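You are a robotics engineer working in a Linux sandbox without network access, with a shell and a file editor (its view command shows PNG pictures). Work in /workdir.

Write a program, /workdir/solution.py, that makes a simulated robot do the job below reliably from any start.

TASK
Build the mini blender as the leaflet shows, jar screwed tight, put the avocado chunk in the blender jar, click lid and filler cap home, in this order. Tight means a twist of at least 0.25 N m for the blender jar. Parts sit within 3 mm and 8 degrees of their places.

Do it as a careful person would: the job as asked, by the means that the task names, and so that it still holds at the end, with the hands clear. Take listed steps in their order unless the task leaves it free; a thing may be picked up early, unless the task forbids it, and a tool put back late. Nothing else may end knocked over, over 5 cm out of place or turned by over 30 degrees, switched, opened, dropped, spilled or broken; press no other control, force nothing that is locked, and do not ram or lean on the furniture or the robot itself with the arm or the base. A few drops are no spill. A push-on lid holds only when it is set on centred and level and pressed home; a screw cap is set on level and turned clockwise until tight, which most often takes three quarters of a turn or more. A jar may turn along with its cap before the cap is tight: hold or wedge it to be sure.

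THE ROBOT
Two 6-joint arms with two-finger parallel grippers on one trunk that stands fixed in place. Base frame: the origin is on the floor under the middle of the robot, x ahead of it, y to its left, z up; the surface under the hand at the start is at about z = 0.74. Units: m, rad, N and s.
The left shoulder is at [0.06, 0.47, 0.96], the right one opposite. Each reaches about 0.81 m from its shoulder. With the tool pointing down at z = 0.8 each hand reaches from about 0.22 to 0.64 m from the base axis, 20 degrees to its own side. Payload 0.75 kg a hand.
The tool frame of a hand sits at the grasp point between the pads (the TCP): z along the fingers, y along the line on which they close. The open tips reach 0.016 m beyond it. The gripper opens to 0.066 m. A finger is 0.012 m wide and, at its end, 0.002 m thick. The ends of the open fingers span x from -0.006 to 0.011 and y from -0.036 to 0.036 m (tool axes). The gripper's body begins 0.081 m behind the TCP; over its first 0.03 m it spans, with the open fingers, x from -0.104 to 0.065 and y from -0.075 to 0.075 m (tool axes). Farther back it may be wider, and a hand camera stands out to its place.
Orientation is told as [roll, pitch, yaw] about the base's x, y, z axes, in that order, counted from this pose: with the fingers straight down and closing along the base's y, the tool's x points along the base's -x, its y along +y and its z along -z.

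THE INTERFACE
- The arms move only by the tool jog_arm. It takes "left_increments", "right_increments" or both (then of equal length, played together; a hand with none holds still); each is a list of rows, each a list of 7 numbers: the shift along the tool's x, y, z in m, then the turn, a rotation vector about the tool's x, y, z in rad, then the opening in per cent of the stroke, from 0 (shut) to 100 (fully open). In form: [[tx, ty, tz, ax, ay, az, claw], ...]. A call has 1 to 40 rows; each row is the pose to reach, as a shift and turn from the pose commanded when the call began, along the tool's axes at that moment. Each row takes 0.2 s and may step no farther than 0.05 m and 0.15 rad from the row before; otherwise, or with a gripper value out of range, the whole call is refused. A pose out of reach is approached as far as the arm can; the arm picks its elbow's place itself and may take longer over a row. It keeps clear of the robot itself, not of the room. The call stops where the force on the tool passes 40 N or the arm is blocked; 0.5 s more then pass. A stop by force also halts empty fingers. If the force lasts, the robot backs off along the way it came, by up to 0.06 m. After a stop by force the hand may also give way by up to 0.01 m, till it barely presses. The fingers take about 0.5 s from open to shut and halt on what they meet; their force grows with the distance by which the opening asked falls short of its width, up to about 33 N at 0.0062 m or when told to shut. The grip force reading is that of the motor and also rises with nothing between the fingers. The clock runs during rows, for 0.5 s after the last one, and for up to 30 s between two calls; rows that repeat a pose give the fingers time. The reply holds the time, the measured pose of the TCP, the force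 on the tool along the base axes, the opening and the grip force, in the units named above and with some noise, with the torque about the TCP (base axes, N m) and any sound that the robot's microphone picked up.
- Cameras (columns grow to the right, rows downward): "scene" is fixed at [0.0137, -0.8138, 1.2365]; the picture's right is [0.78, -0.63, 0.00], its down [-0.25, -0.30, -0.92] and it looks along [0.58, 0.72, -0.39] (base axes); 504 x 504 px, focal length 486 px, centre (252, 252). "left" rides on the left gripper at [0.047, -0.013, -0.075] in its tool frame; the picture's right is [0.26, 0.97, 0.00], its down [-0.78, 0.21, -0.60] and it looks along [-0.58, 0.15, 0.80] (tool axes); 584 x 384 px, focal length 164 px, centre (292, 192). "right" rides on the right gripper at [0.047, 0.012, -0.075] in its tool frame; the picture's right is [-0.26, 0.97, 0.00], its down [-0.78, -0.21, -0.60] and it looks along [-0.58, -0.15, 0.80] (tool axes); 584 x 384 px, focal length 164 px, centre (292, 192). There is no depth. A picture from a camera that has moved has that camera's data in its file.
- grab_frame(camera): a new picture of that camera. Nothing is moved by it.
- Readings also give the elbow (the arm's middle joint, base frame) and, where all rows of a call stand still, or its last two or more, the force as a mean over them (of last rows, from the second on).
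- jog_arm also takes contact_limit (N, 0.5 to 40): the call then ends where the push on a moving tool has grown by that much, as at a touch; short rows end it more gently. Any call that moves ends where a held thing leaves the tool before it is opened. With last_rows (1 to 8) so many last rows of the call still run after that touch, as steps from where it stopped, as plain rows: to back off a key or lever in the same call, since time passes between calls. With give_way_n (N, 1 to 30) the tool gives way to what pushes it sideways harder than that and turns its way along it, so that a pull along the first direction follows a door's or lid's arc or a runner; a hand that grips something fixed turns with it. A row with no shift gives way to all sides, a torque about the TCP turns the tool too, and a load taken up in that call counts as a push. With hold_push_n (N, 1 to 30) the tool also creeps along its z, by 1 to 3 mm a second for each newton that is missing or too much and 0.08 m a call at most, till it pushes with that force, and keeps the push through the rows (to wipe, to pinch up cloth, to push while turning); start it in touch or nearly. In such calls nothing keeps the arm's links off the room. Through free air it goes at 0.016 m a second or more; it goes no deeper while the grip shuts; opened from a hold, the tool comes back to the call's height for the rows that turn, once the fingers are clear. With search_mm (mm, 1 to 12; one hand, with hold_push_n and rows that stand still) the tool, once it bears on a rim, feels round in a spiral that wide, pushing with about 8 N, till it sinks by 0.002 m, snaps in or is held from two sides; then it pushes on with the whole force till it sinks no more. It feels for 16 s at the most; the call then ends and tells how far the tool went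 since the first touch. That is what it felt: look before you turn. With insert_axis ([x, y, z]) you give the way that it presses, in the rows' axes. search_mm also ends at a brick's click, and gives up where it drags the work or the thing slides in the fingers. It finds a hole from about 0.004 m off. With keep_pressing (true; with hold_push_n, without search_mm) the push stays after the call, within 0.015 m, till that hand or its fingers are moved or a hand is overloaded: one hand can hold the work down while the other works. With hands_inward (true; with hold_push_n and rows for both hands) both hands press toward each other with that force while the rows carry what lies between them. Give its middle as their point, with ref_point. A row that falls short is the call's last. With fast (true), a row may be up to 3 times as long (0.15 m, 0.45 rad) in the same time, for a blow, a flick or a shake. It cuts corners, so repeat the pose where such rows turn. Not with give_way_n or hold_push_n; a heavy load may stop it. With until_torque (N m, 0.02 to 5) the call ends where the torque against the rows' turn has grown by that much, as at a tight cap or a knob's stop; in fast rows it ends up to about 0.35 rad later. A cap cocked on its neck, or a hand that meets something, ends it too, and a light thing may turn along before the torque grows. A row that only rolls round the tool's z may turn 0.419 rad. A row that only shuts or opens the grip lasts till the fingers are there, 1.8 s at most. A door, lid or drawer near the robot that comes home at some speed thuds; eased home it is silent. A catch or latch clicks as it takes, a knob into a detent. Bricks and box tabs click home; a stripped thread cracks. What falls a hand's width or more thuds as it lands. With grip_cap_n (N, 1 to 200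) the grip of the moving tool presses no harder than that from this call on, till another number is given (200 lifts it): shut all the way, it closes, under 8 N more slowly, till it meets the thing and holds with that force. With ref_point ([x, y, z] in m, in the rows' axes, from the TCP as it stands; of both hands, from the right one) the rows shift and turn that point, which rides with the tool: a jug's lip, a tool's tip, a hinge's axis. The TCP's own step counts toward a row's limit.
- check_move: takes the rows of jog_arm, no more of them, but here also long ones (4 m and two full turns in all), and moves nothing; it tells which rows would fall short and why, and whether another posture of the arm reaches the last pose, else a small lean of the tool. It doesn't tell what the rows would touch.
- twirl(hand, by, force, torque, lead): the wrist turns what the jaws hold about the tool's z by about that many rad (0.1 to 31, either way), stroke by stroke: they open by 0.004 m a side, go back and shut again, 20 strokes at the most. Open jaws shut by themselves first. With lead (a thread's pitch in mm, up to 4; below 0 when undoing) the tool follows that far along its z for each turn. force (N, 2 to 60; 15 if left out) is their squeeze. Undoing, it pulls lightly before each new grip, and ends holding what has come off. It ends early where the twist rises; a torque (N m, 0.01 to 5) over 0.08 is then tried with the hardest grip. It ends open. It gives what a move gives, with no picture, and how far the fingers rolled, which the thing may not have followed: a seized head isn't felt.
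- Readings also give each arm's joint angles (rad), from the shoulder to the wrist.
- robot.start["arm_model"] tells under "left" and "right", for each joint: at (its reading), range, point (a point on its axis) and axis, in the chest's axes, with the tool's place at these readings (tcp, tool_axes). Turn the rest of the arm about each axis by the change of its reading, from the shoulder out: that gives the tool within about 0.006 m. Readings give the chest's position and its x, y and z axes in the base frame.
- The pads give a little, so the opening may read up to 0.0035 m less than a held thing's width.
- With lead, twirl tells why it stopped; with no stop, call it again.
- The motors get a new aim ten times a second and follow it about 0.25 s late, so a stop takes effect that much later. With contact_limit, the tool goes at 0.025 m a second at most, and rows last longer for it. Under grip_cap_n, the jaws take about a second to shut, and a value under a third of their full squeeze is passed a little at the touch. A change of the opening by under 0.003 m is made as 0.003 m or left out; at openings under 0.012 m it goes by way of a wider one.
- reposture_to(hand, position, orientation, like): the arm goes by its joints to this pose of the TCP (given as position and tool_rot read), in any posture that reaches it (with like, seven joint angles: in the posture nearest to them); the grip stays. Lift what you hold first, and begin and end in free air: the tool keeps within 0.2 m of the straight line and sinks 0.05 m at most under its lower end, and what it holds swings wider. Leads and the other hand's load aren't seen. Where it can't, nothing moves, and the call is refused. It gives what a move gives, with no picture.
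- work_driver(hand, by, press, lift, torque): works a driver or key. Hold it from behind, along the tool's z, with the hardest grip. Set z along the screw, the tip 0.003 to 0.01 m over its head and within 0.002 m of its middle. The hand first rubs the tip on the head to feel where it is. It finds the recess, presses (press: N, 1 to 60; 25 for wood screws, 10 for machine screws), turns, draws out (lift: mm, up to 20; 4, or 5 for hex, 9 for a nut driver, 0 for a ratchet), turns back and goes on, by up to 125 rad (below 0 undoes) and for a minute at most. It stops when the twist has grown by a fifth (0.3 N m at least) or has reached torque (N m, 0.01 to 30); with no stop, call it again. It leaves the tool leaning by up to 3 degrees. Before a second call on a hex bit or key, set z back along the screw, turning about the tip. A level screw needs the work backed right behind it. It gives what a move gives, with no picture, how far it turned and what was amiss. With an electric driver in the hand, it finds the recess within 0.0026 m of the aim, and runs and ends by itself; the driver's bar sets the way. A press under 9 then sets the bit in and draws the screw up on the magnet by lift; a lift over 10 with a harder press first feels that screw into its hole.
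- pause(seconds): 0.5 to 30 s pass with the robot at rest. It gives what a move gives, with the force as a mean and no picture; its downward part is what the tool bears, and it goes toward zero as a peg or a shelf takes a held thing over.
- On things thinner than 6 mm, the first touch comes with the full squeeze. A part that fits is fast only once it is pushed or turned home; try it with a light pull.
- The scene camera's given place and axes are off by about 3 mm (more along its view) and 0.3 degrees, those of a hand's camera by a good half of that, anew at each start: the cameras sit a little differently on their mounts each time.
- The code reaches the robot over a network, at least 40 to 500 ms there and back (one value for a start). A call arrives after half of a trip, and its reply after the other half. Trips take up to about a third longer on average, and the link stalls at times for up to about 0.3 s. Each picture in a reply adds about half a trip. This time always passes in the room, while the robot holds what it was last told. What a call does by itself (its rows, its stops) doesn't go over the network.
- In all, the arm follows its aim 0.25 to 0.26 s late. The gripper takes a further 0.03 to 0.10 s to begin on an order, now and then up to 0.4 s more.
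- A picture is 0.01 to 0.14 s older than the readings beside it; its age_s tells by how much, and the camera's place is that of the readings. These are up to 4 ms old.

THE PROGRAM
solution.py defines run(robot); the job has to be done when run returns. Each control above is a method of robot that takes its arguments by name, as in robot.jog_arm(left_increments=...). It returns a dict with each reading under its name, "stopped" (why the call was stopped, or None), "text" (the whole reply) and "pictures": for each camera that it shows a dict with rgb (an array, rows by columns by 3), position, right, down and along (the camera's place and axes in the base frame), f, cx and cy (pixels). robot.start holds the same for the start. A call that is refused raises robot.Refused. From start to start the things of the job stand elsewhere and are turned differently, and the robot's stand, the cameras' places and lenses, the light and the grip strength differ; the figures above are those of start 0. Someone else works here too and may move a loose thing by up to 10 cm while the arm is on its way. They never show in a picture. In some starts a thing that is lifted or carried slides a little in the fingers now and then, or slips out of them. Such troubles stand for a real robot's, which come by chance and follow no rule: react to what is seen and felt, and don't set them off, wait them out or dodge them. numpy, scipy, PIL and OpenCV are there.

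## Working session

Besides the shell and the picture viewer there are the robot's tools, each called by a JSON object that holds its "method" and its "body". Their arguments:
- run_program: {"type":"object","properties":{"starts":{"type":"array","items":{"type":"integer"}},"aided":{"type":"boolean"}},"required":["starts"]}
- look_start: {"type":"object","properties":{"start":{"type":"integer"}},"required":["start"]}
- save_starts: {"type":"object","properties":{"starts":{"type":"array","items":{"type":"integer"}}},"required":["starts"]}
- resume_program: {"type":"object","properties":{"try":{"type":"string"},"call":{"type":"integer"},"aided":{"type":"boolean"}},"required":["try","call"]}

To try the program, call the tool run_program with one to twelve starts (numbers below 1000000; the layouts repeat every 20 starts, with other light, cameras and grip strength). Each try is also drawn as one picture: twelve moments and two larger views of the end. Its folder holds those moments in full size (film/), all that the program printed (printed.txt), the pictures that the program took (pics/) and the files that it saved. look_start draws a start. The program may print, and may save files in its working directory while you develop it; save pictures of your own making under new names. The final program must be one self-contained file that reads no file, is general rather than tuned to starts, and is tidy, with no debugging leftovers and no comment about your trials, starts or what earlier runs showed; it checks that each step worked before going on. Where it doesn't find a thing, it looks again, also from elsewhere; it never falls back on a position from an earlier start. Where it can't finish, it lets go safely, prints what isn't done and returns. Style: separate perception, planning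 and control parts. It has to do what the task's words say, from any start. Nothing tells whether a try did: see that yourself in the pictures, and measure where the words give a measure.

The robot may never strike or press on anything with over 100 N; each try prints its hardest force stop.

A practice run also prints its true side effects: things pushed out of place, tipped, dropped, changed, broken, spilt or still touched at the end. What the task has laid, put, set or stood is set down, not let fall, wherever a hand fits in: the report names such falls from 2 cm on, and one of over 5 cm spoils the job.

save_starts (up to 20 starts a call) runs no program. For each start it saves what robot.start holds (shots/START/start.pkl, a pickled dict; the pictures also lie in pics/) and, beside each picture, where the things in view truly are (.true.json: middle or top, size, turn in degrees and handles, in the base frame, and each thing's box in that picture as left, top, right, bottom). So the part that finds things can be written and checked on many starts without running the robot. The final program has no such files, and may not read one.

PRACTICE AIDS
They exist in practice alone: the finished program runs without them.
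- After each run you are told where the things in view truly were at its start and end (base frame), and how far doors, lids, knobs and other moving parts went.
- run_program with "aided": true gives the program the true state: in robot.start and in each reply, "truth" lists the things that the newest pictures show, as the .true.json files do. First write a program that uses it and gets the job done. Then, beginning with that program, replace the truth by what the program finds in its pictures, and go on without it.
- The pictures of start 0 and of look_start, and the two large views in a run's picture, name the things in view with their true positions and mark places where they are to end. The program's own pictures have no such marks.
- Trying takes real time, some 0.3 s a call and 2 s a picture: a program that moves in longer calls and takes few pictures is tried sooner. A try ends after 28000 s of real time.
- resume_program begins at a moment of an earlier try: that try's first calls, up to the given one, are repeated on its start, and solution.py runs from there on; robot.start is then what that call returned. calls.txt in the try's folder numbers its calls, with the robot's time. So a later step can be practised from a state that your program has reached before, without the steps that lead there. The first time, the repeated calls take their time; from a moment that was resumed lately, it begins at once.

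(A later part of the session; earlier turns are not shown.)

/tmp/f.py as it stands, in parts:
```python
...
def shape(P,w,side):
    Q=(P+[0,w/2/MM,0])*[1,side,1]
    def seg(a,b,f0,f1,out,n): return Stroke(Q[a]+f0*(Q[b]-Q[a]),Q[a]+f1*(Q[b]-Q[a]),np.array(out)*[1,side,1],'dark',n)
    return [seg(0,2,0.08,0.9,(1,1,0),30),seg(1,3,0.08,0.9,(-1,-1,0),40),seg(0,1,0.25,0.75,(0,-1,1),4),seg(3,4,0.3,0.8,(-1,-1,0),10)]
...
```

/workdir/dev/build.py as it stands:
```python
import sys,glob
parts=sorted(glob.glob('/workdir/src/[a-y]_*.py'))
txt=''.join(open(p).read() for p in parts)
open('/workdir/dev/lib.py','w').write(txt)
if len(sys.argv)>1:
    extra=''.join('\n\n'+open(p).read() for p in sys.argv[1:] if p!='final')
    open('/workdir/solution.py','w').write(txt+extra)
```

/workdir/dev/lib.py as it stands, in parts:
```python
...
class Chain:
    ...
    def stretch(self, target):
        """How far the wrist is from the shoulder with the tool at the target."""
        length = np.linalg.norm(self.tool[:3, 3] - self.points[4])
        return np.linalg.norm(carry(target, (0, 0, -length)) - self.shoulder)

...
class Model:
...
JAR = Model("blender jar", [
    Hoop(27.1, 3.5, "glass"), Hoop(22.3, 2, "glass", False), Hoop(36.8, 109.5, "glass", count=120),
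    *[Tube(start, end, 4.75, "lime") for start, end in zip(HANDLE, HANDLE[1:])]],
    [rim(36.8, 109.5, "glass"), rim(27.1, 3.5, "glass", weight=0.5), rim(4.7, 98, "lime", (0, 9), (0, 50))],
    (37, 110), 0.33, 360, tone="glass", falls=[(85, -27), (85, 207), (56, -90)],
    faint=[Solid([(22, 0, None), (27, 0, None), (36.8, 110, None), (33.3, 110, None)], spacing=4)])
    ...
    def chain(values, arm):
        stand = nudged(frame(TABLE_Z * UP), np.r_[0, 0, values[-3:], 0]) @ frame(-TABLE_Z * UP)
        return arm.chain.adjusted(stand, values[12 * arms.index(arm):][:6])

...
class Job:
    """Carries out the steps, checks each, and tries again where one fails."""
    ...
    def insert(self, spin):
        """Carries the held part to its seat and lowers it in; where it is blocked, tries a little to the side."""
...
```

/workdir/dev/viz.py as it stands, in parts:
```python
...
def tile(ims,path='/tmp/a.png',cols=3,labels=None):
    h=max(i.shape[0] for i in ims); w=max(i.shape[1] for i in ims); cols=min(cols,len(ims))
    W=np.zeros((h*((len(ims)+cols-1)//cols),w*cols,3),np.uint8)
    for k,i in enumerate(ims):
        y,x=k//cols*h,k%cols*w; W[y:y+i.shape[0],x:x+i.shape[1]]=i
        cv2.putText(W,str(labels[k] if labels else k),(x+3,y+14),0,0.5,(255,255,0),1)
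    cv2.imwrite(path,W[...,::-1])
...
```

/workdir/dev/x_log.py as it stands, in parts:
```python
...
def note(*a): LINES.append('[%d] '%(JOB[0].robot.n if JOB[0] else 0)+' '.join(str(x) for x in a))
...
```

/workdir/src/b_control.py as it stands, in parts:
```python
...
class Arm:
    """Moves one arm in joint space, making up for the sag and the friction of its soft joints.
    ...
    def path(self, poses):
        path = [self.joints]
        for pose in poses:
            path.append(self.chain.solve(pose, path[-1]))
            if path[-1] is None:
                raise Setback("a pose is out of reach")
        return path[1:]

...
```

{"method": "run_program", "body": {"starts": [100,101,102,103,104,105,106,107,108,109], "aided": false}}

```text
start 100: the program ran to its end; ended at 1112 s after 736 calls; force stops 0; side effects: none; picture: runs/049_start100/film.png
truly, at the start (base frame, m): jar collar middle [0.45, 0.147, 0.762], turned -30.0 degrees; spindle plate middle [0.545, 0.252, 0.758], turned -70.0 degrees; sealing ring middle [0.537, 0.145, 0.748], turned -90.0 degrees; drive coupling middle [0.37, 0.137, 0.751], turned -90.0 degrees; speed knob middle [0.456, 0.352, 0.748], turned -93.0 degrees; blunt beater middle [0.516, 0.349, 0.748], turned -112.0 degrees; blender jar middle [0.491, -0.255, 0.799], turned -91.0 degrees; avocado chunk middle [0.357, -0.167, 0.757], turned 114.0 degrees; blender jar top [0.491, -0.27, 0.759], turned 89.0 degrees; jar lid middle [0.396, -0.274, 0.755], turned -91.0 degrees; filler cap middle [0.316, -0.283, 0.754], turned -91.0 degrees; pink drying tray middle [0.416, -0.224, 0.746], turned -91.0 degrees; mini blender base middle [0.495, -0.028, 0.782], turned -90.0 degrees; blue drying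 tray middle [0.455, 0.197, 0.747], turned -90.0 degrees
truly, at the end (base frame, m): jar collar middle [0.365, -0.013, 0.829], turned -91.0 degrees; spindle plate middle [0.366, -0.014, 0.84], turned -102.0 degrees; sealing ring middle [0.365, -0.012, 0.835], turned -106.0 degrees; speed knob middle [0.287, -0.012, 0.774], turned -92.0 degrees; blunt beater middle [0.366, -0.014, 0.853], turned -159.0 degrees; blender jar middle [0.38, -0.012, 0.893], turned -175.0 degrees; avocado chunk middle [0.373, -0.01, 0.874], turned -115.0 degrees; blender jar top [0.365, -0.013, 0.853], turned 5.0 degrees; jar lid middle [0.365, -0.013, 0.953], turned -60.0 degrees; filler cap middle [0.365, -0.013, 0.968], turned -76.0 degrees; pink drying tray middle [0.416, -0.224, 0.746], turned -91.0 degrees
Fit the sealing ring: a pose is out of reach.
Setting down the sealing ring: a pose is out of reach.
Fit the blender jar: it slid in the fingers.
The job is done.

start 101: the program ran to its end; ended at 1057 s after 636 calls; force stops 0; side effects: none; picture: runs/049_start101/film.png
truly, at the start (base frame, m): jar collar middle [0.4, 0.197, 0.762], turned -30.0 degrees; spindle plate middle [0.495, 0.302, 0.758], turned -70.0 degrees; sealing ring middle [0.487, 0.195, 0.748], turned -90.0 degrees; drive coupling middle [0.32, 0.187, 0.751], turned -90.0 degrees; speed knob middle [0.459, 0.397, 0.748], turned -89.0 degrees; blunt beater middle [0.305, 0.282, 0.752], turned 125.0 degrees; blender jar middle [0.471, -0.231, 0.799], turned -92.0 degrees; avocado chunk middle [0.34, -0.139, 0.757], turned 113.0 degrees; blender jar top [0.47, -0.246, 0.759], turned 88.0 degrees; jar lid middle [0.375, -0.247, 0.755], turned -92.0 degrees; filler cap middle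 [0.295, -0.254, 0.754], turned -92.0 degrees; pink drying tray middle [0.397, -0.198, 0.746], turned -92.0 degrees; mini blender base middle [0.445, 0.022, 0.782], turned -90.0 degrees; blue drying tray middle [0.405, 0.247, 0.747], turned -90.0 degrees
truly, at the end (base frame, m): jar collar middle [0.356, -0.011, 0.829], turned -88.0 degrees; spindle plate middle [0.356, -0.01, 0.84], turned -112.0 degrees; sealing ring middle [0.356, -0.01, 0.835], turned -128.0 degrees; speed knob middle [0.277, -0.014, 0.774], turned -88.0 degrees; blunt beater middle [0.356, -0.01, 0.853], turned 108.0 degrees; blender jar middle [0.37, -0.008, 0.893], turned -170.0 degrees; avocado chunk middle [0.356, -0.012, 0.875], turned -115.0 degrees; blender jar top [0.356, -0.011, 0.853], turned 10.0 degrees; jar lid middle [0.356, -0.011, 0.953], turned -77.0 degrees; filler cap middle [0.356, -0.011, 0.968], turned -75.0 degrees; blue drying tray middle [0.404, 0.247, 0.747], turned -90.0 degrees; hair towel middle [0.602, -0.461, 0.761], its own corners [[0.678, -0.385, 0.743], [0.61, -0.442, 0.743], [0.463, -0.407, 0.778], [0.566, -0.584, 0.746]], 28% lying open; brush cushion middle [0.483, -0.697, 0.746], turned -5.0 degrees; pink drying tray middle [0.397, -0.197, 0.746], turned -92.0 degrees
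The job is done.

start 102: the program ran to its end; ended at 988 s after 642 calls; force stops 0; side effects: none; picture: runs/049_start102/film.png
truly, at the start (base frame, m): jar collar middle [0.4, 0.097, 0.762], turned -30.0 degrees; spindle plate middle [0.495, 0.202, 0.758], turned -70.0 degrees; sealing ring middle [0.487, 0.095, 0.748], turned -90.0 degrees; drive coupling middle [0.32, 0.087, 0.751], turned -90.0 degrees; speed knob middle [0.357, 0.296, 0.748], turned 0.0 degrees; blunt beater middle [0.378, 0.223, 0.753], turned -179.0 degrees; blender jar middle [0.457, -0.323, 0.799], turned -96.0 degrees; avocado chunk middle [0.332, -0.224, 0.757], turned 109.0 degrees; blender jar top [0.455, -0.338, 0.759], turned 84.0 degrees; jar lid middle [0.36, -0.334, 0.755], turned -96.0 degrees; filler cap middle [0.28, -0.336, 0.754], turned -96.0 degrees; blue drying tray middle [0.405, 0.147, 0.747], turned -90.0 degrees; mini blender base middle [0.445, -0.078, 0.782], turned -90.0 degrees; pink drying tray middle [0.385, -0.286, 0.746], turned -96.0 degrees
truly, at the end (base frame, m): jar collar middle [0.359, -0.037, 0.829], turned -92.0 degrees; spindle plate middle [0.36, -0.037, 0.84], turned -100.0 degrees; sealing ring middle [0.36, -0.037, 0.835], turned -107.0 degrees; speed knob middle [0.28, -0.034, 0.774], turned -92.0 degrees; blunt beater middle [0.36, -0.037, 0.853], turned 166.0 degrees; blender jar middle [0.373, -0.031, 0.893], turned -159.0 degrees; avocado chunk middle [0.37, -0.028, 0.872], turned 118.0 degrees; blender jar top [0.359, -0.037, 0.853], turned 21.0 degrees; jar lid middle [0.359, -0.037, 0.953], turned -67.0 degrees; filler cap middle [0.359, -0.037, 0.968], turned -66.0 degrees; pink drying tray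 middle [0.385, -0.286, 0.746], turned -96.0 degrees; hair towel middle [0.602, -0.561, 0.761], its own corners [[0.678, -0.485, 0.743], [0.61, -0.542, 0.743], [0.463, -0.507, 0.778], [0.566, -0.684, 0.746]], 28% lying open
The job is done.

start 103: the program ran to its end; ended at 1022 s after 631 calls; force stops 0; side effects: none; picture: runs/049_start103/film.png
truly, at the start (base frame, m): jar collar middle [0.45, 0.297, 0.762], turned -30.0 degrees; spindle plate middle [0.545, 0.402, 0.758], turned -70.0 degrees; sealing ring middle [0.537, 0.295, 0.748], turned -90.0 degrees; drive coupling middle [0.37, 0.287, 0.751], turned -90.0 degrees; speed knob middle [0.466, 0.494, 0.748], turned -156.0 degrees; blunt beater middle [0.406, 0.424, 0.753], turned 103.0 degrees; blender jar middle [0.5, -0.137, 0.799], turned -90.0 degrees; avocado chunk middle [0.365, -0.051, 0.757], turned 115.0 degrees; blender jar top [0.5, -0.152, 0.759], turned 90.0 degrees; jar lid middle [0.405, -0.157, 0.755], turned -90.0 degrees; filler cap middle [0.324, -0.167, 0.754], turned -90.0 degrees; pink drying tray middle [0.425, -0.107, 0.746], turned -90.0 degrees; mini blender base middle [0.495, 0.122, 0.782], turned -90.0 degrees; blue drying tray middle [0.455, 0.347, 0.747], turned -90.0 degrees
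truly, at the end (base frame, m): jar collar middle [0.363, 0.083, 0.829], turned -91.0 degrees; spindle plate middle [0.363, 0.082, 0.84], turned -120.0 degrees; sealing ring middle [0.363, 0.082, 0.835], turned -117.0 degrees; speed knob middle [0.284, 0.083, 0.774], turned -93.0 degrees; blunt beater middle [0.363, 0.082, 0.853], turned 56.0 degrees; blender jar middle [0.378, 0.081, 0.893], turned 173.0 degrees; avocado chunk middle [0.361, 0.096, 0.872], turned -164.0 degrees; blender jar top [0.363, 0.083, 0.853], turned -7.0 degrees; jar lid middle [0.363, 0.083, 0.953], turned -44.0 degrees; filler cap middle [0.363, 0.083, 0.968], turned -44.0 degrees; blue drying tray middle [0.455, 0.347, 0.747], turned -90.0 degrees; brush cushion middle [0.533, -0.597, 0.746], turned -5.0 degrees
The job is done.

start 104: the program ran to its end; ended at 1024 s after 633 calls; force stops 0; side effects: none; picture: runs/049_start104/film.png
truly, at the start (base frame, m): jar collar middle [0.4, 0.147, 0.762], turned -30.0 degrees; spindle plate middle [0.495, 0.252, 0.758], turned -70.0 degrees; sealing ring middle [0.487, 0.145, 0.748], turned -90.0 degrees; drive coupling middle [0.32, 0.137, 0.751], turned -90.0 degrees; speed knob middle [0.406, 0.264, 0.753], turned -17.0 degrees; blunt beater middle [0.322, 0.199, 0.752], turned -174.0 degrees; blender jar middle [0.448, -0.262, 0.799], turned -92.0 degrees; avocado chunk middle [0.317, -0.17, 0.757], turned 113.0 degrees; blender jar top [0.447, -0.277, 0.759], turned 88.0 degrees; jar lid middle [0.352, -0.278, 0.755], turned -92.0 degrees; filler cap middle [0.272, -0.285, 0.754], turned -92.0 degrees; pink drying tray middle [0.374, -0.229, 0.746], turned -92.0 degrees; blue drying tray middle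 [0.405, 0.197, 0.747], turned -90.0 degrees; mini blender base middle [0.445, -0.028, 0.782], turned -90.0 degrees; yellow t-shirt middle [0.621, 0.233, 0.771], its own corners (two of the hem, then the upper outer ends) [[0.701, 0.237, 0.741], [0.629, 0.229, 0.741], [0.573, 0.331, 0.741], [0.677, 0.156, 0.741]], the middle of its top edge [0.538, 0.256, 0.746], 21% lying open; hair towel middle [0.602, -0.511, 0.761], its own corners [[0.678, -0.435, 0.743], [0.61, -0.492, 0.743], [0.463, -0.457, 0.778], [0.566, -0.634, 0.746]], 28% lying open
truly, at the end (base frame, m): jar collar middle [0.354, -0.013, 0.829], turned -91.0 degrees; spindle plate middle [0.354, -0.013, 0.84], turned -90.0 degrees; sealing ring middle [0.353, -0.013, 0.835], turned -93.0 degrees; speed knob middle [0.275, -0.013, 0.774], turned -91.0 degrees; blunt beater middle [0.354, -0.013, 0.853], turned -170.0 degrees; blender jar middle [0.369, -0.012, 0.893], turned -175.0 degrees; avocado chunk middle [0.353, -0.014, 0.874], turned 67.0 degrees; blender jar top [0.354, -0.013, 0.853], turned 5.0 degrees; jar lid middle [0.354, -0.013, 0.953], turned -63.0 degrees; filler cap middle [0.354, -0.013, 0.968], turned -77.0 degrees; pink drying tray middle [0.374, -0.229, 0.746], turned -92.0 degrees; hair towel middle [0.602, -0.511, 0.761], its own corners [[0.678, -0.435, 0.743], [0.61, -0.492, 0.743], [0.463, -0.457, 0.778], [0.566, -0.634, 0.746]], 28% lying open; blue drying tray middle [0.405, 0.198, 0.747], turned -90.0 degrees
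The job is done.

start 105: the program ran to its end; ended at 1157 s after 644 calls; force stops 0; side effects: none; picture: runs/049_start105/film.png
truly, at the start (base frame, m): jar collar middle [0.4, 0.247, 0.762], turned -30.0 degrees; spindle plate middle [0.495, 0.352, 0.758], turned -70.0 degrees; sealing ring middle [0.487, 0.245, 0.748], turned -90.0 degrees; drive coupling middle [0.32, 0.237, 0.751], turned -90.0 degrees; speed knob middle [0.342, 0.376, 0.752], turned 171.0 degrees; blunt beater middle [0.471, 0.443, 0.748], turned 91.0 degrees; blender jar middle [0.475, -0.165, 0.799], turned -92.0 degrees; avocado chunk middle [0.344, -0.073, 0.757], turned 113.0 degrees; blender jar top [0.474, -0.18, 0.759], turned 88.0 degrees; jar lid middle [0.379, -0.181, 0.755], turned -92.0 degrees; filler cap middle [0.299, -0.188, 0.754], turned -92.0 degrees; mini blender base middle [0.445, 0.072, 0.782], turned -90.0 degrees; blue drying tray middle [0.405, 0.297, 0.747], turned -90.0 degrees; pink drying tray middle [0.401, -0.132, 0.746], turned -92.0 degrees; yellow t-shirt middle [0.621, 0.333, 0.771], its own corners (two of the hem, then the upper outer ends) [[0.701, 0.337, 0.741], [0.629, 0.329, 0.741], [0.573, 0.431, 0.741], [0.677, 0.256, 0.741]], the middle of its top edge [0.538, 0.356, 0.746], 21% lying open
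truly, at the end (base frame, m): jar collar middle [0.365, 0.06, 0.829], turned -88.0 degrees; spindle plate middle [0.365, 0.06, 0.84], turned -116.0 degrees; sealing ring middle [0.365, 0.061, 0.835], turned -123.0 degrees; speed knob middle [0.286, 0.058, 0.774], turned -88.0 degrees; blunt beater middle [0.365, 0.06, 0.853], turned 58.0 degrees; blender jar middle [0.38, 0.059, 0.893], turned 174.0 degrees; avocado chunk middle [0.353, 0.062, 0.873], turned 95.0 degrees; blender jar top [0.365, 0.06, 0.853], turned -6.0 degrees; jar lid middle [0.365, 0.06, 0.953], turned -47.0 degrees; filler cap middle [0.365, 0.06, 0.968], turned -47.0 degrees; blue drying tray middle [0.405, 0.298, 0.747], turned -90.0 degrees; brush cushion middle [0.484, -0.647, 0.746], turned -5.0 degrees; hair towel middle [0.602, -0.411, 0.761], its own corners [[0.678, -0.335, 0.743], [0.61, -0.392, 0.743], [0.463, -0.357, 0.778], [0.566, -0.534, 0.746]], 28% lying open; yellow t-shirt middle [0.621, 0.333, 0.771], its own corners (two of the hem, then the upper outer ends) [[0.701, 0.337, 0.741], [0.629, 0.329, 0.741], [0.573, 0.431, 0.741], [0.677, 0.256, 0.741]], the middle of its top edge [0.538, 0.356, 0.746], 21% lying open
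The job is done.

start 106: the program ran to its end; ended at 4442 s after 1707 calls; force stops 0; side effects: none; picture: runs/049_start106/film.png
truly, at the start (base frame, m): jar collar middle [0.4, 0.297, 0.762], turned -30.0 degrees; spindle plate middle [0.495, 0.402, 0.758], turned -70.0 degrees; sealing ring middle [0.487, 0.295, 0.748], turned -90.0 degrees; drive coupling middle [0.32, 0.287, 0.751], turned -90.0 degrees; speed knob middle [0.298, 0.377, 0.752], turned -98.0 degrees; blunt beater middle [0.281, 0.502, 0.748], turned -153.0 degrees; blender jar middle [0.455, -0.11, 0.799], turned -93.0 degrees; avocado chunk middle [0.325, -0.016, 0.757], turned 112.0 degrees; blender jar top [0.454, -0.124, 0.759], turned 87.0 degrees; jar lid middle [0.359, -0.125, 0.755], turned -93.0 degrees; filler cap middle [0.279, -0.13, 0.754], turned -93.0 degrees; mini blender base middle [0.445, 0.122, 0.782], turned -90.0 degrees; blue drying tray middle [0.405, 0.347, 0.747], turned -90.0 degrees; pink drying tray middle [0.381, -0.076, 0.746], turned -93.0 degrees; yellow t-shirt middle [0.621, 0.383, 0.771], its own corners (two of the hem, then the upper outer ends) [[0.701, 0.387, 0.741], [0.629, 0.379, 0.741], [0.573, 0.481, 0.741], [0.677, 0.306, 0.741]], the middle of its top edge [0.538, 0.406, 0.746], 21% lying open
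truly, at the end (base frame, m): jar collar middle [0.477, -0.048, 0.761], turned -21.0 degrees; spindle plate middle [0.478, -0.049, 0.772], turned -46.0 degrees; sealing ring middle [0.478, -0.049, 0.767], turned -46.0 degrees; drive coupling middle [0.36, 0.113, 0.819], turned -104.0 degrees; speed knob middle [0.281, 0.112, 0.774], turned -90.0 degrees; blunt beater middle [0.478, -0.049, 0.785], turned -17.0 degrees; blender jar middle [0.463, -0.044, 0.83], turned -18.0 degrees; avocado chunk middle [0.325, -0.016, 0.757], turned 112.0 degrees; blender jar top [0.477, -0.048, 0.79], turned 162.0 degrees; jar lid middle [0.359, -0.124, 0.755], turned -93.0 degrees; filler cap middle [0.279, -0.13, 0.754], turned -93.0 degrees; blue drying tray middle [0.405, 0.347, 0.747], turned -90.0 degrees; brush cushion middle [0.483, -0.597, 0.746], turned -5.0 degrees; yellow t-shirt middle [0.621, 0.383, 0.771], its own corners (two of the hem, then the upper outer ends) [[0.701, 0.387, 0.741], [0.629, 0.379, 0.741], [0.573, 0.481, 0.741], [0.677, 0.306, 0.741]], the middle of its top edge [0.538, 0.406, 0.746], 21% lying open; hair towel middle [0.602, -0.361, 0.761], its own corners [[0.678, -0.285, 0.743], [0.61, -0.342, 0.743], [0.463, -0.307, 0.778], [0.566, -0.484, 0.746]], 28% lying open
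Fit the spindle plate: it slipped out of the fingers.
Fit the blender jar: it does not go in.
Fit the blender jar: the arm was stopped on its way.
Fit the blender jar: the arm was stopped on its way.
Fit the blender jar: the arm was stopped on its way.
Fit the blender jar: the blender jar is not to be found.
Not done: Fit the blender jar; Screw the jar tight; Put the avocado chunk in; Fit the jar lid; Fit the filler cap.

start 107: the program ran to its end; ended at 979 s after 637 calls; force stops 0; side effects: none; picture: runs/049_start107/film.png
truly, at the start (base frame, m): jar collar middle [0.4, 0.097, 0.762], turned -30.0 degrees; spindle plate middle [0.495, 0.202, 0.758], turned -70.0 degrees; sealing ring middle [0.487, 0.095, 0.748], turned -90.0 degrees; drive coupling middle [0.32, 0.087, 0.751], turned -90.0 degrees; speed knob middle [0.334, 0.243, 0.752], turned -11.0 degrees; blunt beater middle [0.27, 0.292, 0.748], turned 162.0 degrees; blender jar middle [0.482, -0.32, 0.799], turned -82.0 degrees; avocado chunk middle [0.336, -0.254, 0.757], turned 123.0 degrees; blender jar top [0.484, -0.335, 0.759], turned 98.0 degrees; jar lid middle [0.391, -0.354, 0.755], turned -82.0 degrees; filler cap middle [0.313, -0.375, 0.754], turned -82.0 degrees; mini blender base middle [0.445, -0.078, 0.782], turned -90.0 degrees; blue drying tray middle [0.405, 0.147, 0.747], turned -90.0 degrees; pink drying tray middle [0.403, -0.301, 0.746], turned -82.0 degrees
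truly, at the end (base frame, m): jar collar middle [0.37, -0.042, 0.829], turned -94.0 degrees; spindle plate middle [0.37, -0.041, 0.84], turned -106.0 degrees; sealing ring middle [0.37, -0.041, 0.835], turned -114.0 degrees; speed knob middle [0.291, -0.038, 0.774], turned -93.0 degrees; blunt beater middle [0.37, -0.041, 0.853], turned -156.0 degrees; blender jar middle [0.382, -0.034, 0.893], turned -146.0 degrees; avocado chunk middle [0.38, -0.05, 0.872], turned 61.0 degrees; blender jar top [0.37, -0.042, 0.853], turned 34.0 degrees; jar lid middle [0.37, -0.042, 0.953], turned -40.0 degrees; filler cap middle [0.37, -0.042, 0.968], turned -54.0 degrees; pink drying tray middle [0.403, -0.301, 0.746], turned -82.0 degrees; hair towel middle [0.602, -0.561, 0.761], its own corners [[0.678, -0.485, 0.743], [0.61, -0.542, 0.743], [0.463, -0.507, 0.778], [0.566, -0.684, 0.746]], 28% lying open
The job is done.

start 108: the program ran to its end; ended at 926 s after 628 calls; force stops 0; side effects: none; picture: runs/049_start108/film.png
truly, at the start (base frame, m): jar collar middle [0.4, 0.097, 0.762], turned -30.0 degrees; spindle plate middle [0.495, 0.202, 0.758], turned -70.0 degrees; sealing ring middle [0.487, 0.095, 0.748], turned -90.0 degrees; drive coupling middle [0.32, 0.087, 0.751], turned -90.0 degrees; speed knob middle [0.425, 0.277, 0.748], turned -78.0 degrees; blunt beater middle [0.296, 0.298, 0.748], turned 85.0 degrees; blender jar middle [0.48, -0.333, 0.799], turned -90.0 degrees; avocado chunk middle [0.345, -0.247, 0.757], turned 115.0 degrees; blender jar top [0.48, -0.348, 0.759], turned 90.0 degrees; jar lid middle [0.385, -0.353, 0.755], turned -90.0 degrees; filler cap middle [0.305, -0.363, 0.754], turned -90.0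 degrees; mini blender base middle [0.445, -0.078, 0.782], turned -90.0 degrees; blue drying tray middle [0.405, 0.147, 0.747], turned -90.0 degrees; pink drying tray middle [0.405, -0.303, 0.746], turned -90.0 degrees; yellow t-shirt middle [0.621, 0.183, 0.771], its own corners (two of the hem, then the upper outer ends) [[0.701, 0.187, 0.741], [0.629, 0.179, 0.741], [0.573, 0.281, 0.741], [0.677, 0.106, 0.741]], the middle of its top edge [0.538, 0.206, 0.746], 21% lying open
truly, at the end (base frame, m): jar collar middle [0.356, -0.045, 0.829], turned -94.0 degrees; spindle plate middle [0.355, -0.044, 0.84], turned -101.0 degrees; sealing ring middle [0.357, -0.044, 0.835], turned -109.0 degrees; speed knob middle [0.277, -0.039, 0.774], turned -92.0 degrees; blunt beater middle [0.355, -0.044, 0.853], turned 12.0 degrees; blender jar middle [0.368, -0.037, 0.893], turned -146.0 degrees; avocado chunk middle [0.346, -0.046, 0.874], turned 90.0 degrees; blender jar top [0.356, -0.045, 0.853], turned 34.0 degrees; jar lid middle [0.356, -0.045, 0.953], turned -48.0 degrees; filler cap middle [0.356, -0.045, 0.968], turned -65.0 degrees; pink drying tray middle [0.405, -0.303, 0.746], turned -90.0 degrees; hair towel middle [0.602, -0.561, 0.761], its own corners [[0.678, -0.485, 0.743], [0.61, -0.542, 0.743], [0.463, -0.507, 0.778], [0.566, -0.684, 0.746]], 28% lying open
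The job is done.

start 109: the program ran to its end; ended at 935 s after 633 calls; force stops 0; side effects: none; picture: runs/049_start109/film.png
truly, at the start (base frame, m): jar collar middle [0.4, 0.197, 0.762], turned -30.0 degrees; spindle plate middle [0.495, 0.302, 0.758], turned -70.0 degrees; sealing ring middle [0.487, 0.195, 0.748], turned -90.0 degrees; drive coupling middle [0.32, 0.187, 0.751], turned -90.0 degrees; speed knob middle [0.288, 0.293, 0.752], turned -84.0 degrees; blunt beater middle [0.362, 0.386, 0.748], turned 93.0 degrees; blender jar middle [0.457, -0.214, 0.799], turned -84.0 degrees; avocado chunk middle [0.314, -0.141, 0.757], turned 121.0 degrees; blender jar top [0.458, -0.229, 0.759], turned 96.0 degrees; jar lid middle [0.364, -0.243, 0.755], turned -84.0 degrees; filler cap middle [0.286, -0.261, 0.754], turned -84.0 degrees; mini blender base middle [0.445, 0.022, 0.782], turned -90.0 degrees; blue drying tray middle [0.405, 0.247, 0.747], turned -90.0 degrees; pink drying tray middle [0.379, -0.191, 0.746], turned -84.0 degrees; yellow t-shirt middle [0.621, 0.283, 0.771], its own corners (two of the hem, then the upper outer ends) [[0.701, 0.287, 0.741], [0.629, 0.279, 0.741], [0.573, 0.381, 0.741], [0.677, 0.206, 0.741]], the middle of its top edge [0.538, 0.306, 0.746], 21% lying open
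truly, at the end (base frame, m): jar collar middle [0.367, -0.003, 0.829], turned -91.0 degrees; spindle plate middle [0.367, -0.003, 0.84], turned -94.0 degrees; sealing ring middle [0.367, -0.003, 0.835], turned -120.0 degrees; speed knob middle [0.288, -0.003, 0.774], turned -90.0 degrees; blunt beater middle [0.367, -0.003, 0.853], turned 111.0 degrees; blender jar middle [0.382, -0.005, 0.893], turned 171.0 degrees; avocado chunk middle [0.359, -0.008, 0.874], turned 88.0 degrees; blender jar top [0.367, -0.003, 0.853], turned -9.0 degrees; jar lid middle [0.367, -0.003, 0.953], turned -74.0 degrees; blue drying tray middle [0.405, 0.247, 0.747], turned -90.0 degrees; hair towel middle [0.602, -0.461, 0.761], its own corners [[0.678, -0.385, 0.743], [0.61, -0.442, 0.743], [0.463, -0.407, 0.778], [0.566, -0.584, 0.746]], 28% lying open; brush cushion middle [0.483, -0.697, 0.746], turned -5.0 degrees; pink drying tray middle [0.379, -0.191, 0.746], turned -84.0 degrees
The job is done.
```

View /workdir/runs/049_start109/film.png

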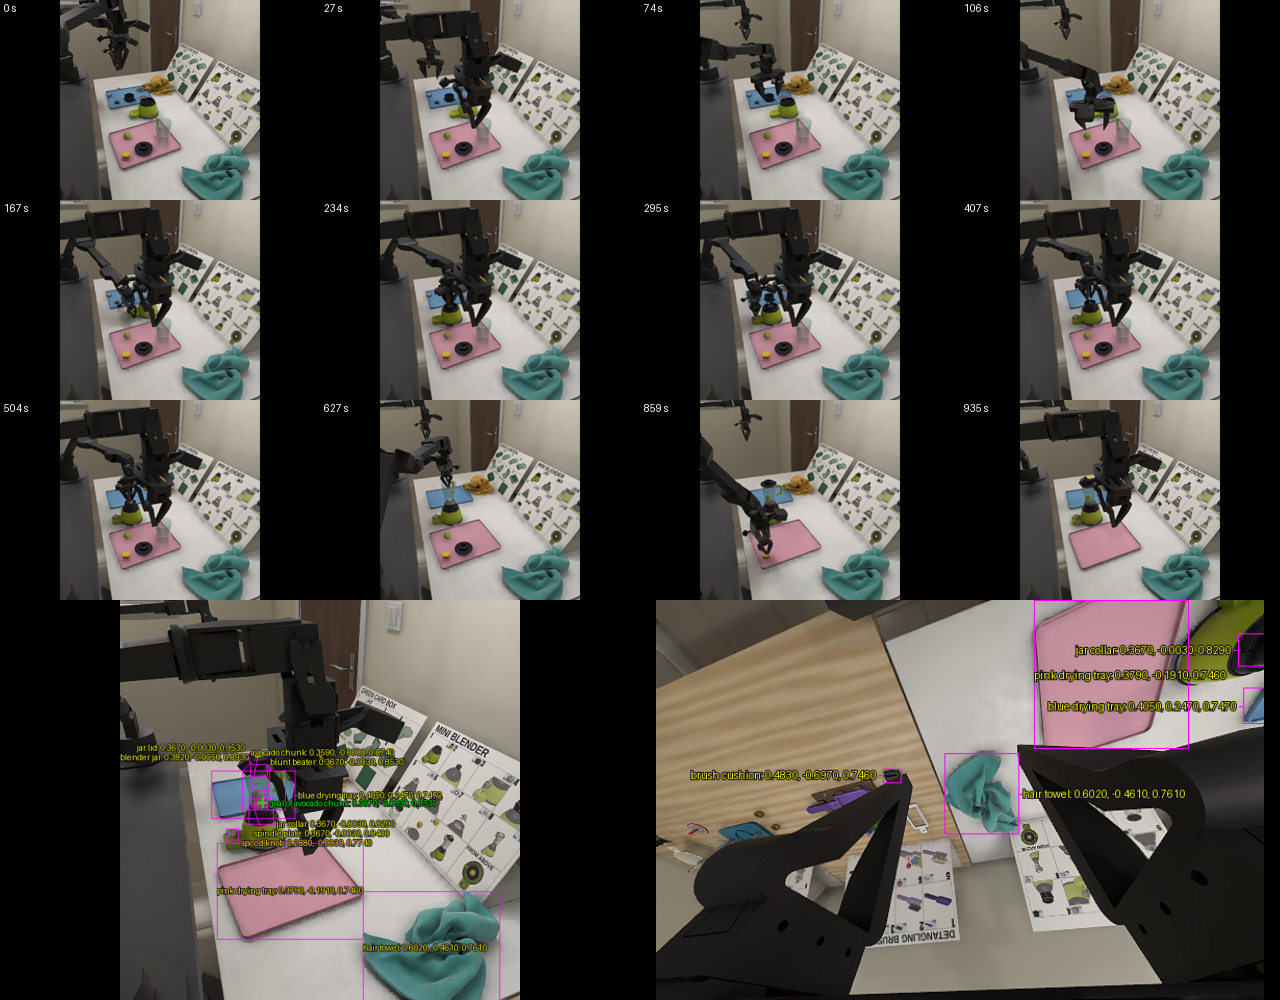

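```bash
cd /workdir; ls runs/049_start106; ls runs/049_start106/pics | wc -l; head -5 runs/049_start106/calls.txt | cut -c1-400; grep -n -i "stopped\|heard" runs/049_start106/calls.txt | cut -c1-250 | head -20
```

```text
calls.txt
film
film.png
pics
printed.txt
solution.py
804
1 1.1 s reposture_to
2 1.2 s grab_frame
3 2.0 s reposture_to
4 2.1 s grab_frame
5 7.0 s jog_arm
```

```bash
cd /workdir; ls runs/049_start109/pics | tail -4; ls runs/049_start106/pics | grep png | sed -n '60,125p' | tr '\n' ' '; cat > dev/pv.py <<'E'
# pv.py RUN name,name... [box]: tile the program's own pictures
import sys; sys.path.insert(0,'/workdir/dev')
from viz import *
import cv2,glob,numpy as np
box=eval(sys.argv[3]) if len(sys.argv)>3 else (152,82,432,332)
ims=[];labs=[]
for n in sys.argv[2].split(','):
    r=sys.argv[1]
    if ':' in n: r,n=n.split(':')
    fs=sorted(glob.glob('/workdir/runs/%s/pics/*.png'%r)); f=fs[int(n)]
    im=cv2.imread(f)[:,:,::-1]; im=(255*(im/255.)**0.6).astype(np.uint8)[box[1]:box[3],box[0]:box[2]]; k=(500 if len(sys.argv[2].split(','))>4 else 700)/im.shape[1]
    ims.append(cv2.resize(im,None,fx=k,fy=k,interpolation=cv2.INTER_CUBIC)); labs.append(r[-3:]+' '+f.split('/')[-1])
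tile(ims,cols=3 if len(ims)>4 else 2,labels=labs)
E
python3 dev/pv.py 049_start109 -1,049_start108:-1; grep -n grab_frame runs/049_start106/calls.txt | sed -n '62,125p' | cut -d: -f2 | awk '{printf "%s(%s) ",$1,$2}'
```

```text
652_right.json
652_right.png
681_right.json
681_right.png
1133_left.png 1136_left.png 1139_left.png 1143_left.png 1146_left.png 1150_left.png 1159_right.png 1162_right.png 1166_right.png 1169_right.png 1172_right.png 1175_right.png 1179_right.png 1182_right.png 1186_right.png 1189_right.png 118_left.png 1192_right.png 1196_right.png 1199_right.png 1202_right.png 1205_right.png 1209_right.png 1212_right.png 1215_right.png 1219_right.png 1222_right.png 1227_right.png 1233_left.png 1236_left.png 1239_left.png 1243_left.png 1245_left.png 1248_left.png 1253_right.png 1256_right.png 1260_right.png 1263_right.png 1266_right.png 1269_right.png 1273_right.png 1276_right.png 1280_right.png 1286_left.png 1288_left.png 1292_left.png 1295_left.png 1298_left.png 1301_left.png 1306_right.png 1309_right.png 1312_right.png 1316_right.png 1319_right.png 1323_right.png 1327_right.png 1330_right.png 1333_right.png 1338_left.png 1342_left.png 1346_left.png 1351_right.png 1354_right.png 1358_right.png 1364_left.png 1367_left.png 423(657.7) 437(672.0) 446(681.2) 460(695.5) 474(709.7) 483(718.8) 494(730.2) 507(743.0) 522(758.3) 531(767.3) 544(780.2) 559(804.0) 562(810.4) 566(821.4) 569(841.7) 572(848.0) 575(854.5) 579(870.8) 582(877.2) 584(882.4) 587(894.2) 590(900.6) 595(912.9) 599(933.1) 602(939.5) 606(947.1) 611(963.5) 615(971.1) 619(978.7) 622(992.8) 625(999.2) 629(1010.2) 632(1030.5) 635(1036.8) 638(1043.2) 641(1056.2) 644(1062.5) 648(1073.6) 651(1092.5) 654(1098.9) 657(1105.5) 661(1120.2) 664(1126.5) 667(1133.0) 670(1147.7) 673(1154.1) 677(1165.2) 680(1191.4) 683(1197.8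) 686(1204.2) 692(1229.1) 696(1236.7) 701(1249.0) 705(1283.0) 707(1288.3) 710(1294.7) 716(1318.0) 719(1324.5) 723(1335.6) 726(1357.1) 729(1363.5) 732(1369.9) 736(1386.3) 739(1392.8) 
```

View /tmp/a.png

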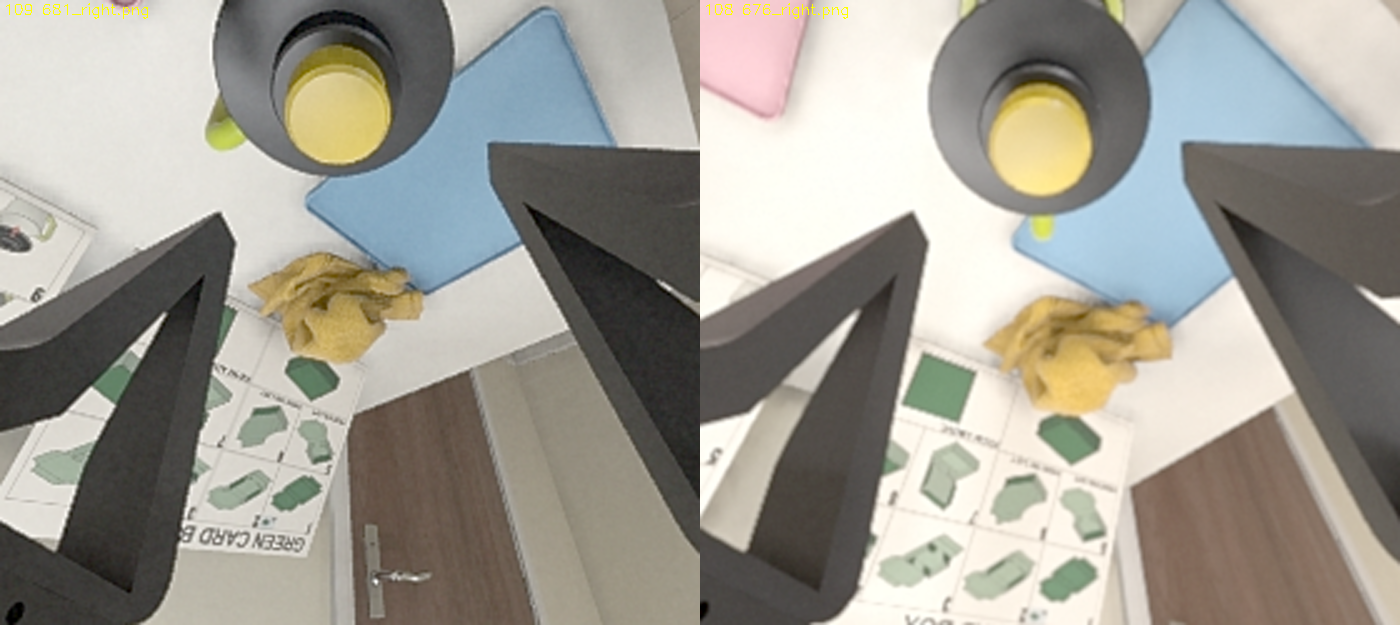

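```bash
cd /workdir; sed -i "s#fs=sorted(glob.glob('/workdir/runs/%s/pics/\*.png'%r));#fs=sorted([f for f in glob.glob('/workdir/runs/%s/pics/*.png'%r) if not f.split('/')[-1].startswith('000')],key=lambda f:int(f.split('/')[-1].split('_')[0]));#" dev/pv.py; grep grab_frame runs/049_start106/calls.txt | awk '{printf "%d:%s ",NR-1,$1}' | cut -d' ' -f52-80; python3 dev/pv.py 049_start106 57,58,59,60,61,71 "(112,22,472,332)"
```

```text
51:331 52:342 53:348 54:357 55:380 56:384 57:387 58:402 59:404 60:410 61:423 62:437 63:446 64:460 65:474 66:483 67:494 68:507 69:522 70:531 71:544 72:559 73:562 74:566 75:569 76:572 77:575 78:579 79:582
```

View /tmp/a.png

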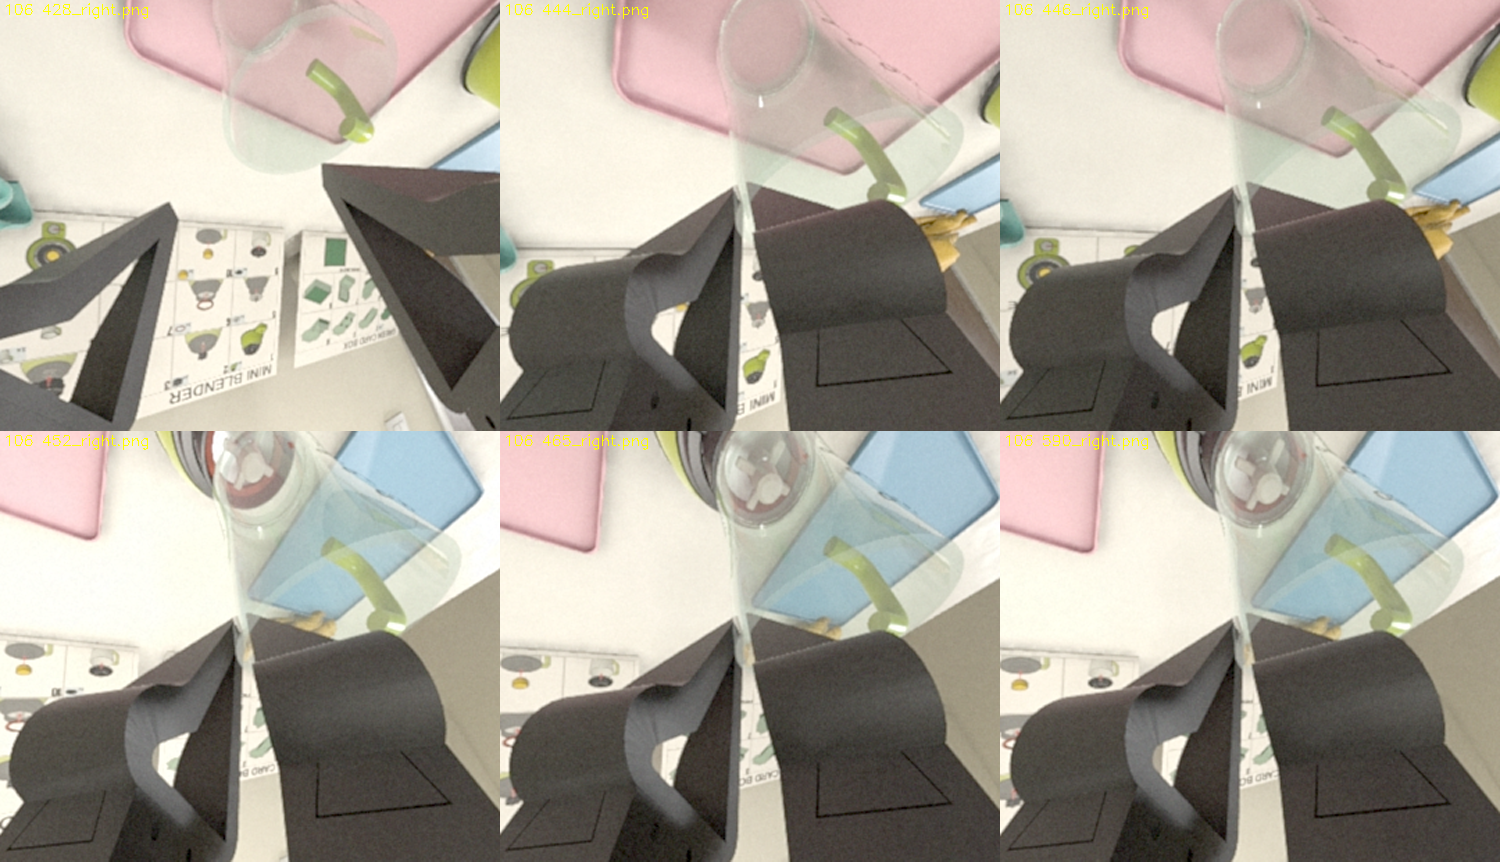

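```bash
cd /workdir; cat > dev/x_short.py <<'E'
_steps=Job.steps
Job.steps=lambda j:_steps(j)[:8]
_ins=Job.insert
def insert(j,spin):
    try: _ins(j,spin)
    except Setback as e:
        if j.hold.part.model is JAR and 'go in' in str(e): raise RuntimeError('jar')
        raise
Job.insert=insert
_path=Arm.path
def path(a,poses):
    try: return _path(a,poses)
    except Setback: note('PATH',a.joints,[ (1000*p[:3,3],round(a.chain.stretch(p),4)) for p in poses[-1:]],''.join(traceback.format_stack()[-5:-1]).replace('\n',' ')); raise
Arm.path=path
_arc=Arm.arc
def arc(a,target,*r):
    try: return _arc(a,target,*r)
    except Setback: note('ARC',np.round(target,4).tolist(),round(a.chain.stretch(target),4),''.join(traceback.format_stack()[-5:-1]).replace('\n',' ')); raise
Arm.arc=arc
E
python3 dev/build.py dev/x_log.py dev/x_short.py; cat dev/js.py
```

```text
import glob,re,sys,numpy as np
np.set_printoptions(precision=1,suppress=True)
def vec(s): return np.array([float(x) for x in s.split()])
for f in sorted(sum([glob.glob('/workdir/runs/%s_start*/notes.txt'%r) for r in sys.argv[1:]],[])):
    t=open(f).read()
    if '===== Fit the blender jar' not in t: continue
    t=t.split('===== Fit the blender jar')[1].split('=====')[0]; out=[]; ce=[]; g=None
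    for l in t.split('\n'):
        m=re.search(r'stack #\d+ jar collar ([\d.]+) ([\d.]+) .*err \[(.*?)\]',l)
        if m: ce.append(vec(m[3])[:2]); out.append('C%s'%ce[-1])
        m=re.search(r'pinched #\d+ ([\d.]+) \[(.*?)\] err \[(.*?)\]',l)
        if m: out.append('P%s'%vec(m[3])[:2])
        m=re.search(r'entered (\w+) \[(.*?)\] err \[(.*?)\]',l)
        if m: out.append('%s%s J%s'%(m[1][0],vec(m[2]),vec(m[3])[:2]))
        m=re.search(r'slide #\d+ \[(.*?)\]',l)
        if m: out.append('s%s'%vec(m[1]))
        m=re.search(r'plan (\w+) tilt (\d+) roll (\S+)',l)
        if m and not out: out.append('%s t%s r%s'%(m[1][0],m[2],m[3]))
        if '!!' in l: out.append('!!')
    print(f.split('/')[3][:3]+'_'+f.split('start')[1].split('/')[0],re.sub(r' +',' ',' '.join(out)).replace('[ ','['))
```

{"method": "run_program", "body": {"starts": [106,100], "aided": true}}

```text
start 106: the program ran to its end; ended at 614 s after 402 calls; force stops 0; side effects: none; picture: runs/050_start106/film.png
truly, at the start (base frame, m): jar collar middle [0.4, 0.297, 0.762], turned -30.0 degrees; spindle plate middle [0.495, 0.402, 0.758], turned -70.0 degrees; sealing ring middle [0.487, 0.295, 0.748], turned -90.0 degrees; drive coupling middle [0.32, 0.287, 0.751], turned -90.0 degrees; speed knob middle [0.298, 0.377, 0.752], turned -98.0 degrees; blunt beater middle [0.281, 0.502, 0.748], turned -153.0 degrees; blender jar middle [0.455, -0.11, 0.799], turned -93.0 degrees; avocado chunk middle [0.325, -0.016, 0.757], turned 112.0 degrees; blender jar top [0.454, -0.124, 0.759], turned 87.0 degrees; jar lid middle [0.359, -0.125, 0.755], turned -93.0 degrees; filler cap middle [0.279, -0.13, 0.754], turned -93.0 degrees; mini blender base middle [0.445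, 0.122, 0.782], turned -90.0 degrees; blue drying tray middle [0.405, 0.347, 0.747], turned -90.0 degrees; pink drying tray middle [0.381, -0.076, 0.746], turned -93.0 degrees; yellow t-shirt middle [0.621, 0.383, 0.771], its own corners (two of the hem, then the upper outer ends) [[0.701, 0.387, 0.741], [0.629, 0.379, 0.741], [0.573, 0.481, 0.741], [0.677, 0.306, 0.741]], the middle of its top edge [0.538, 0.406, 0.746], 21% lying open
truly, at the end (base frame, m): jar collar middle [0.357, 0.111, 0.829], turned -89.0 degrees; spindle plate middle [0.358, 0.11, 0.84], turned -115.0 degrees; sealing ring middle [0.358, 0.11, 0.835], turned -119.0 degrees; speed knob middle [0.278, 0.11, 0.774], turned -90.0 degrees; blunt beater middle [0.358, 0.11, 0.853], turned -88.0 degrees; blender jar middle [0.357, 0.126, 0.898], turned -90.0 degrees; avocado chunk middle [0.325, -0.016, 0.757], turned 112.0 degrees; blender jar top [0.357, 0.111, 0.858], turned 90.0 degrees; jar lid middle [0.359, -0.125, 0.755], turned -93.0 degrees; filler cap middle [0.279, -0.13, 0.754], turned -93.0 degrees; blue drying tray middle [0.404, 0.347, 0.747], turned -90.0 degrees; brush cushion middle [0.483, -0.597, 0.746], turned -5.0 degrees; yellow t-shirt middle [0.621, 0.383, 0.772], its own corners (two of the hem, then the upper outer ends) [[0.701, 0.387, 0.741], [0.629, 0.379, 0.741], [0.573, 0.481, 0.741], [0.677, 0.306, 0.741]], the middle of its top edge [0.538, 0.406, 0.746], 21% lying open; hair towel middle [0.602, -0.361, 0.761], its own corners [[0.678, -0.285, 0.743], [0.61, -0.342, 0.743], [0.463, -0.307, 0.778], [0.566, -0.484, 0.746]], 28% lying open
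[402] The job is done.

start 100: the program ran to its end; ended at 679 s after 427 calls; force stops 0; side effects: none; picture: runs/050_start100/film.png
truly, at the start (base frame, m): jar collar middle [0.45, 0.147, 0.762], turned -30.0 degrees; spindle plate middle [0.545, 0.252, 0.758], turned -70.0 degrees; sealing ring middle [0.537, 0.145, 0.748], turned -90.0 degrees; drive coupling middle [0.37, 0.137, 0.751], turned -90.0 degrees; speed knob middle [0.456, 0.352, 0.748], turned -93.0 degrees; blunt beater middle [0.516, 0.349, 0.748], turned -112.0 degrees; blender jar middle [0.491, -0.255, 0.799], turned -91.0 degrees; avocado chunk middle [0.357, -0.167, 0.757], turned 114.0 degrees; blender jar top [0.491, -0.27, 0.759], turned 89.0 degrees; jar lid middle [0.396, -0.274, 0.755], turned -91.0 degrees; filler cap middle [0.316, -0.283, 0.754], turned -91.0 degrees; pink drying tray middle [0.416, -0.224, 0.746], turned -91.0 degrees; mini blender base middle [0.495, -0.028, 0.782], turned -90.0 degrees; blue drying tray middle [0.455, 0.197, 0.747], turned -90.0 degrees
truly, at the end (base frame, m): jar collar middle [0.366, -0.013, 0.829], turned -90.0 degrees; spindle plate middle [0.365, -0.013, 0.84], turned -102.0 degrees; sealing ring middle [0.365, -0.012, 0.835], turned -129.0 degrees; speed knob middle [0.286, -0.012, 0.774], turned -92.0 degrees; blunt beater middle [0.365, -0.013, 0.853], turned -151.0 degrees; blender jar middle [0.362, 0.002, 0.898], turned -76.0 degrees; avocado chunk middle [0.357, -0.167, 0.757], turned 114.0 degrees; blender jar top [0.366, -0.013, 0.858], turned 104.0 degrees; jar lid middle [0.396, -0.273, 0.755], turned -91.0 degrees; filler cap middle [0.316, -0.283, 0.754], turned -91.0 degrees; pink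 drying tray middle [0.416, -0.224, 0.746], turned -91.0 degrees
[190] Fit the jar collar: it slipped out of the fingers.
[427] The job is done.
```

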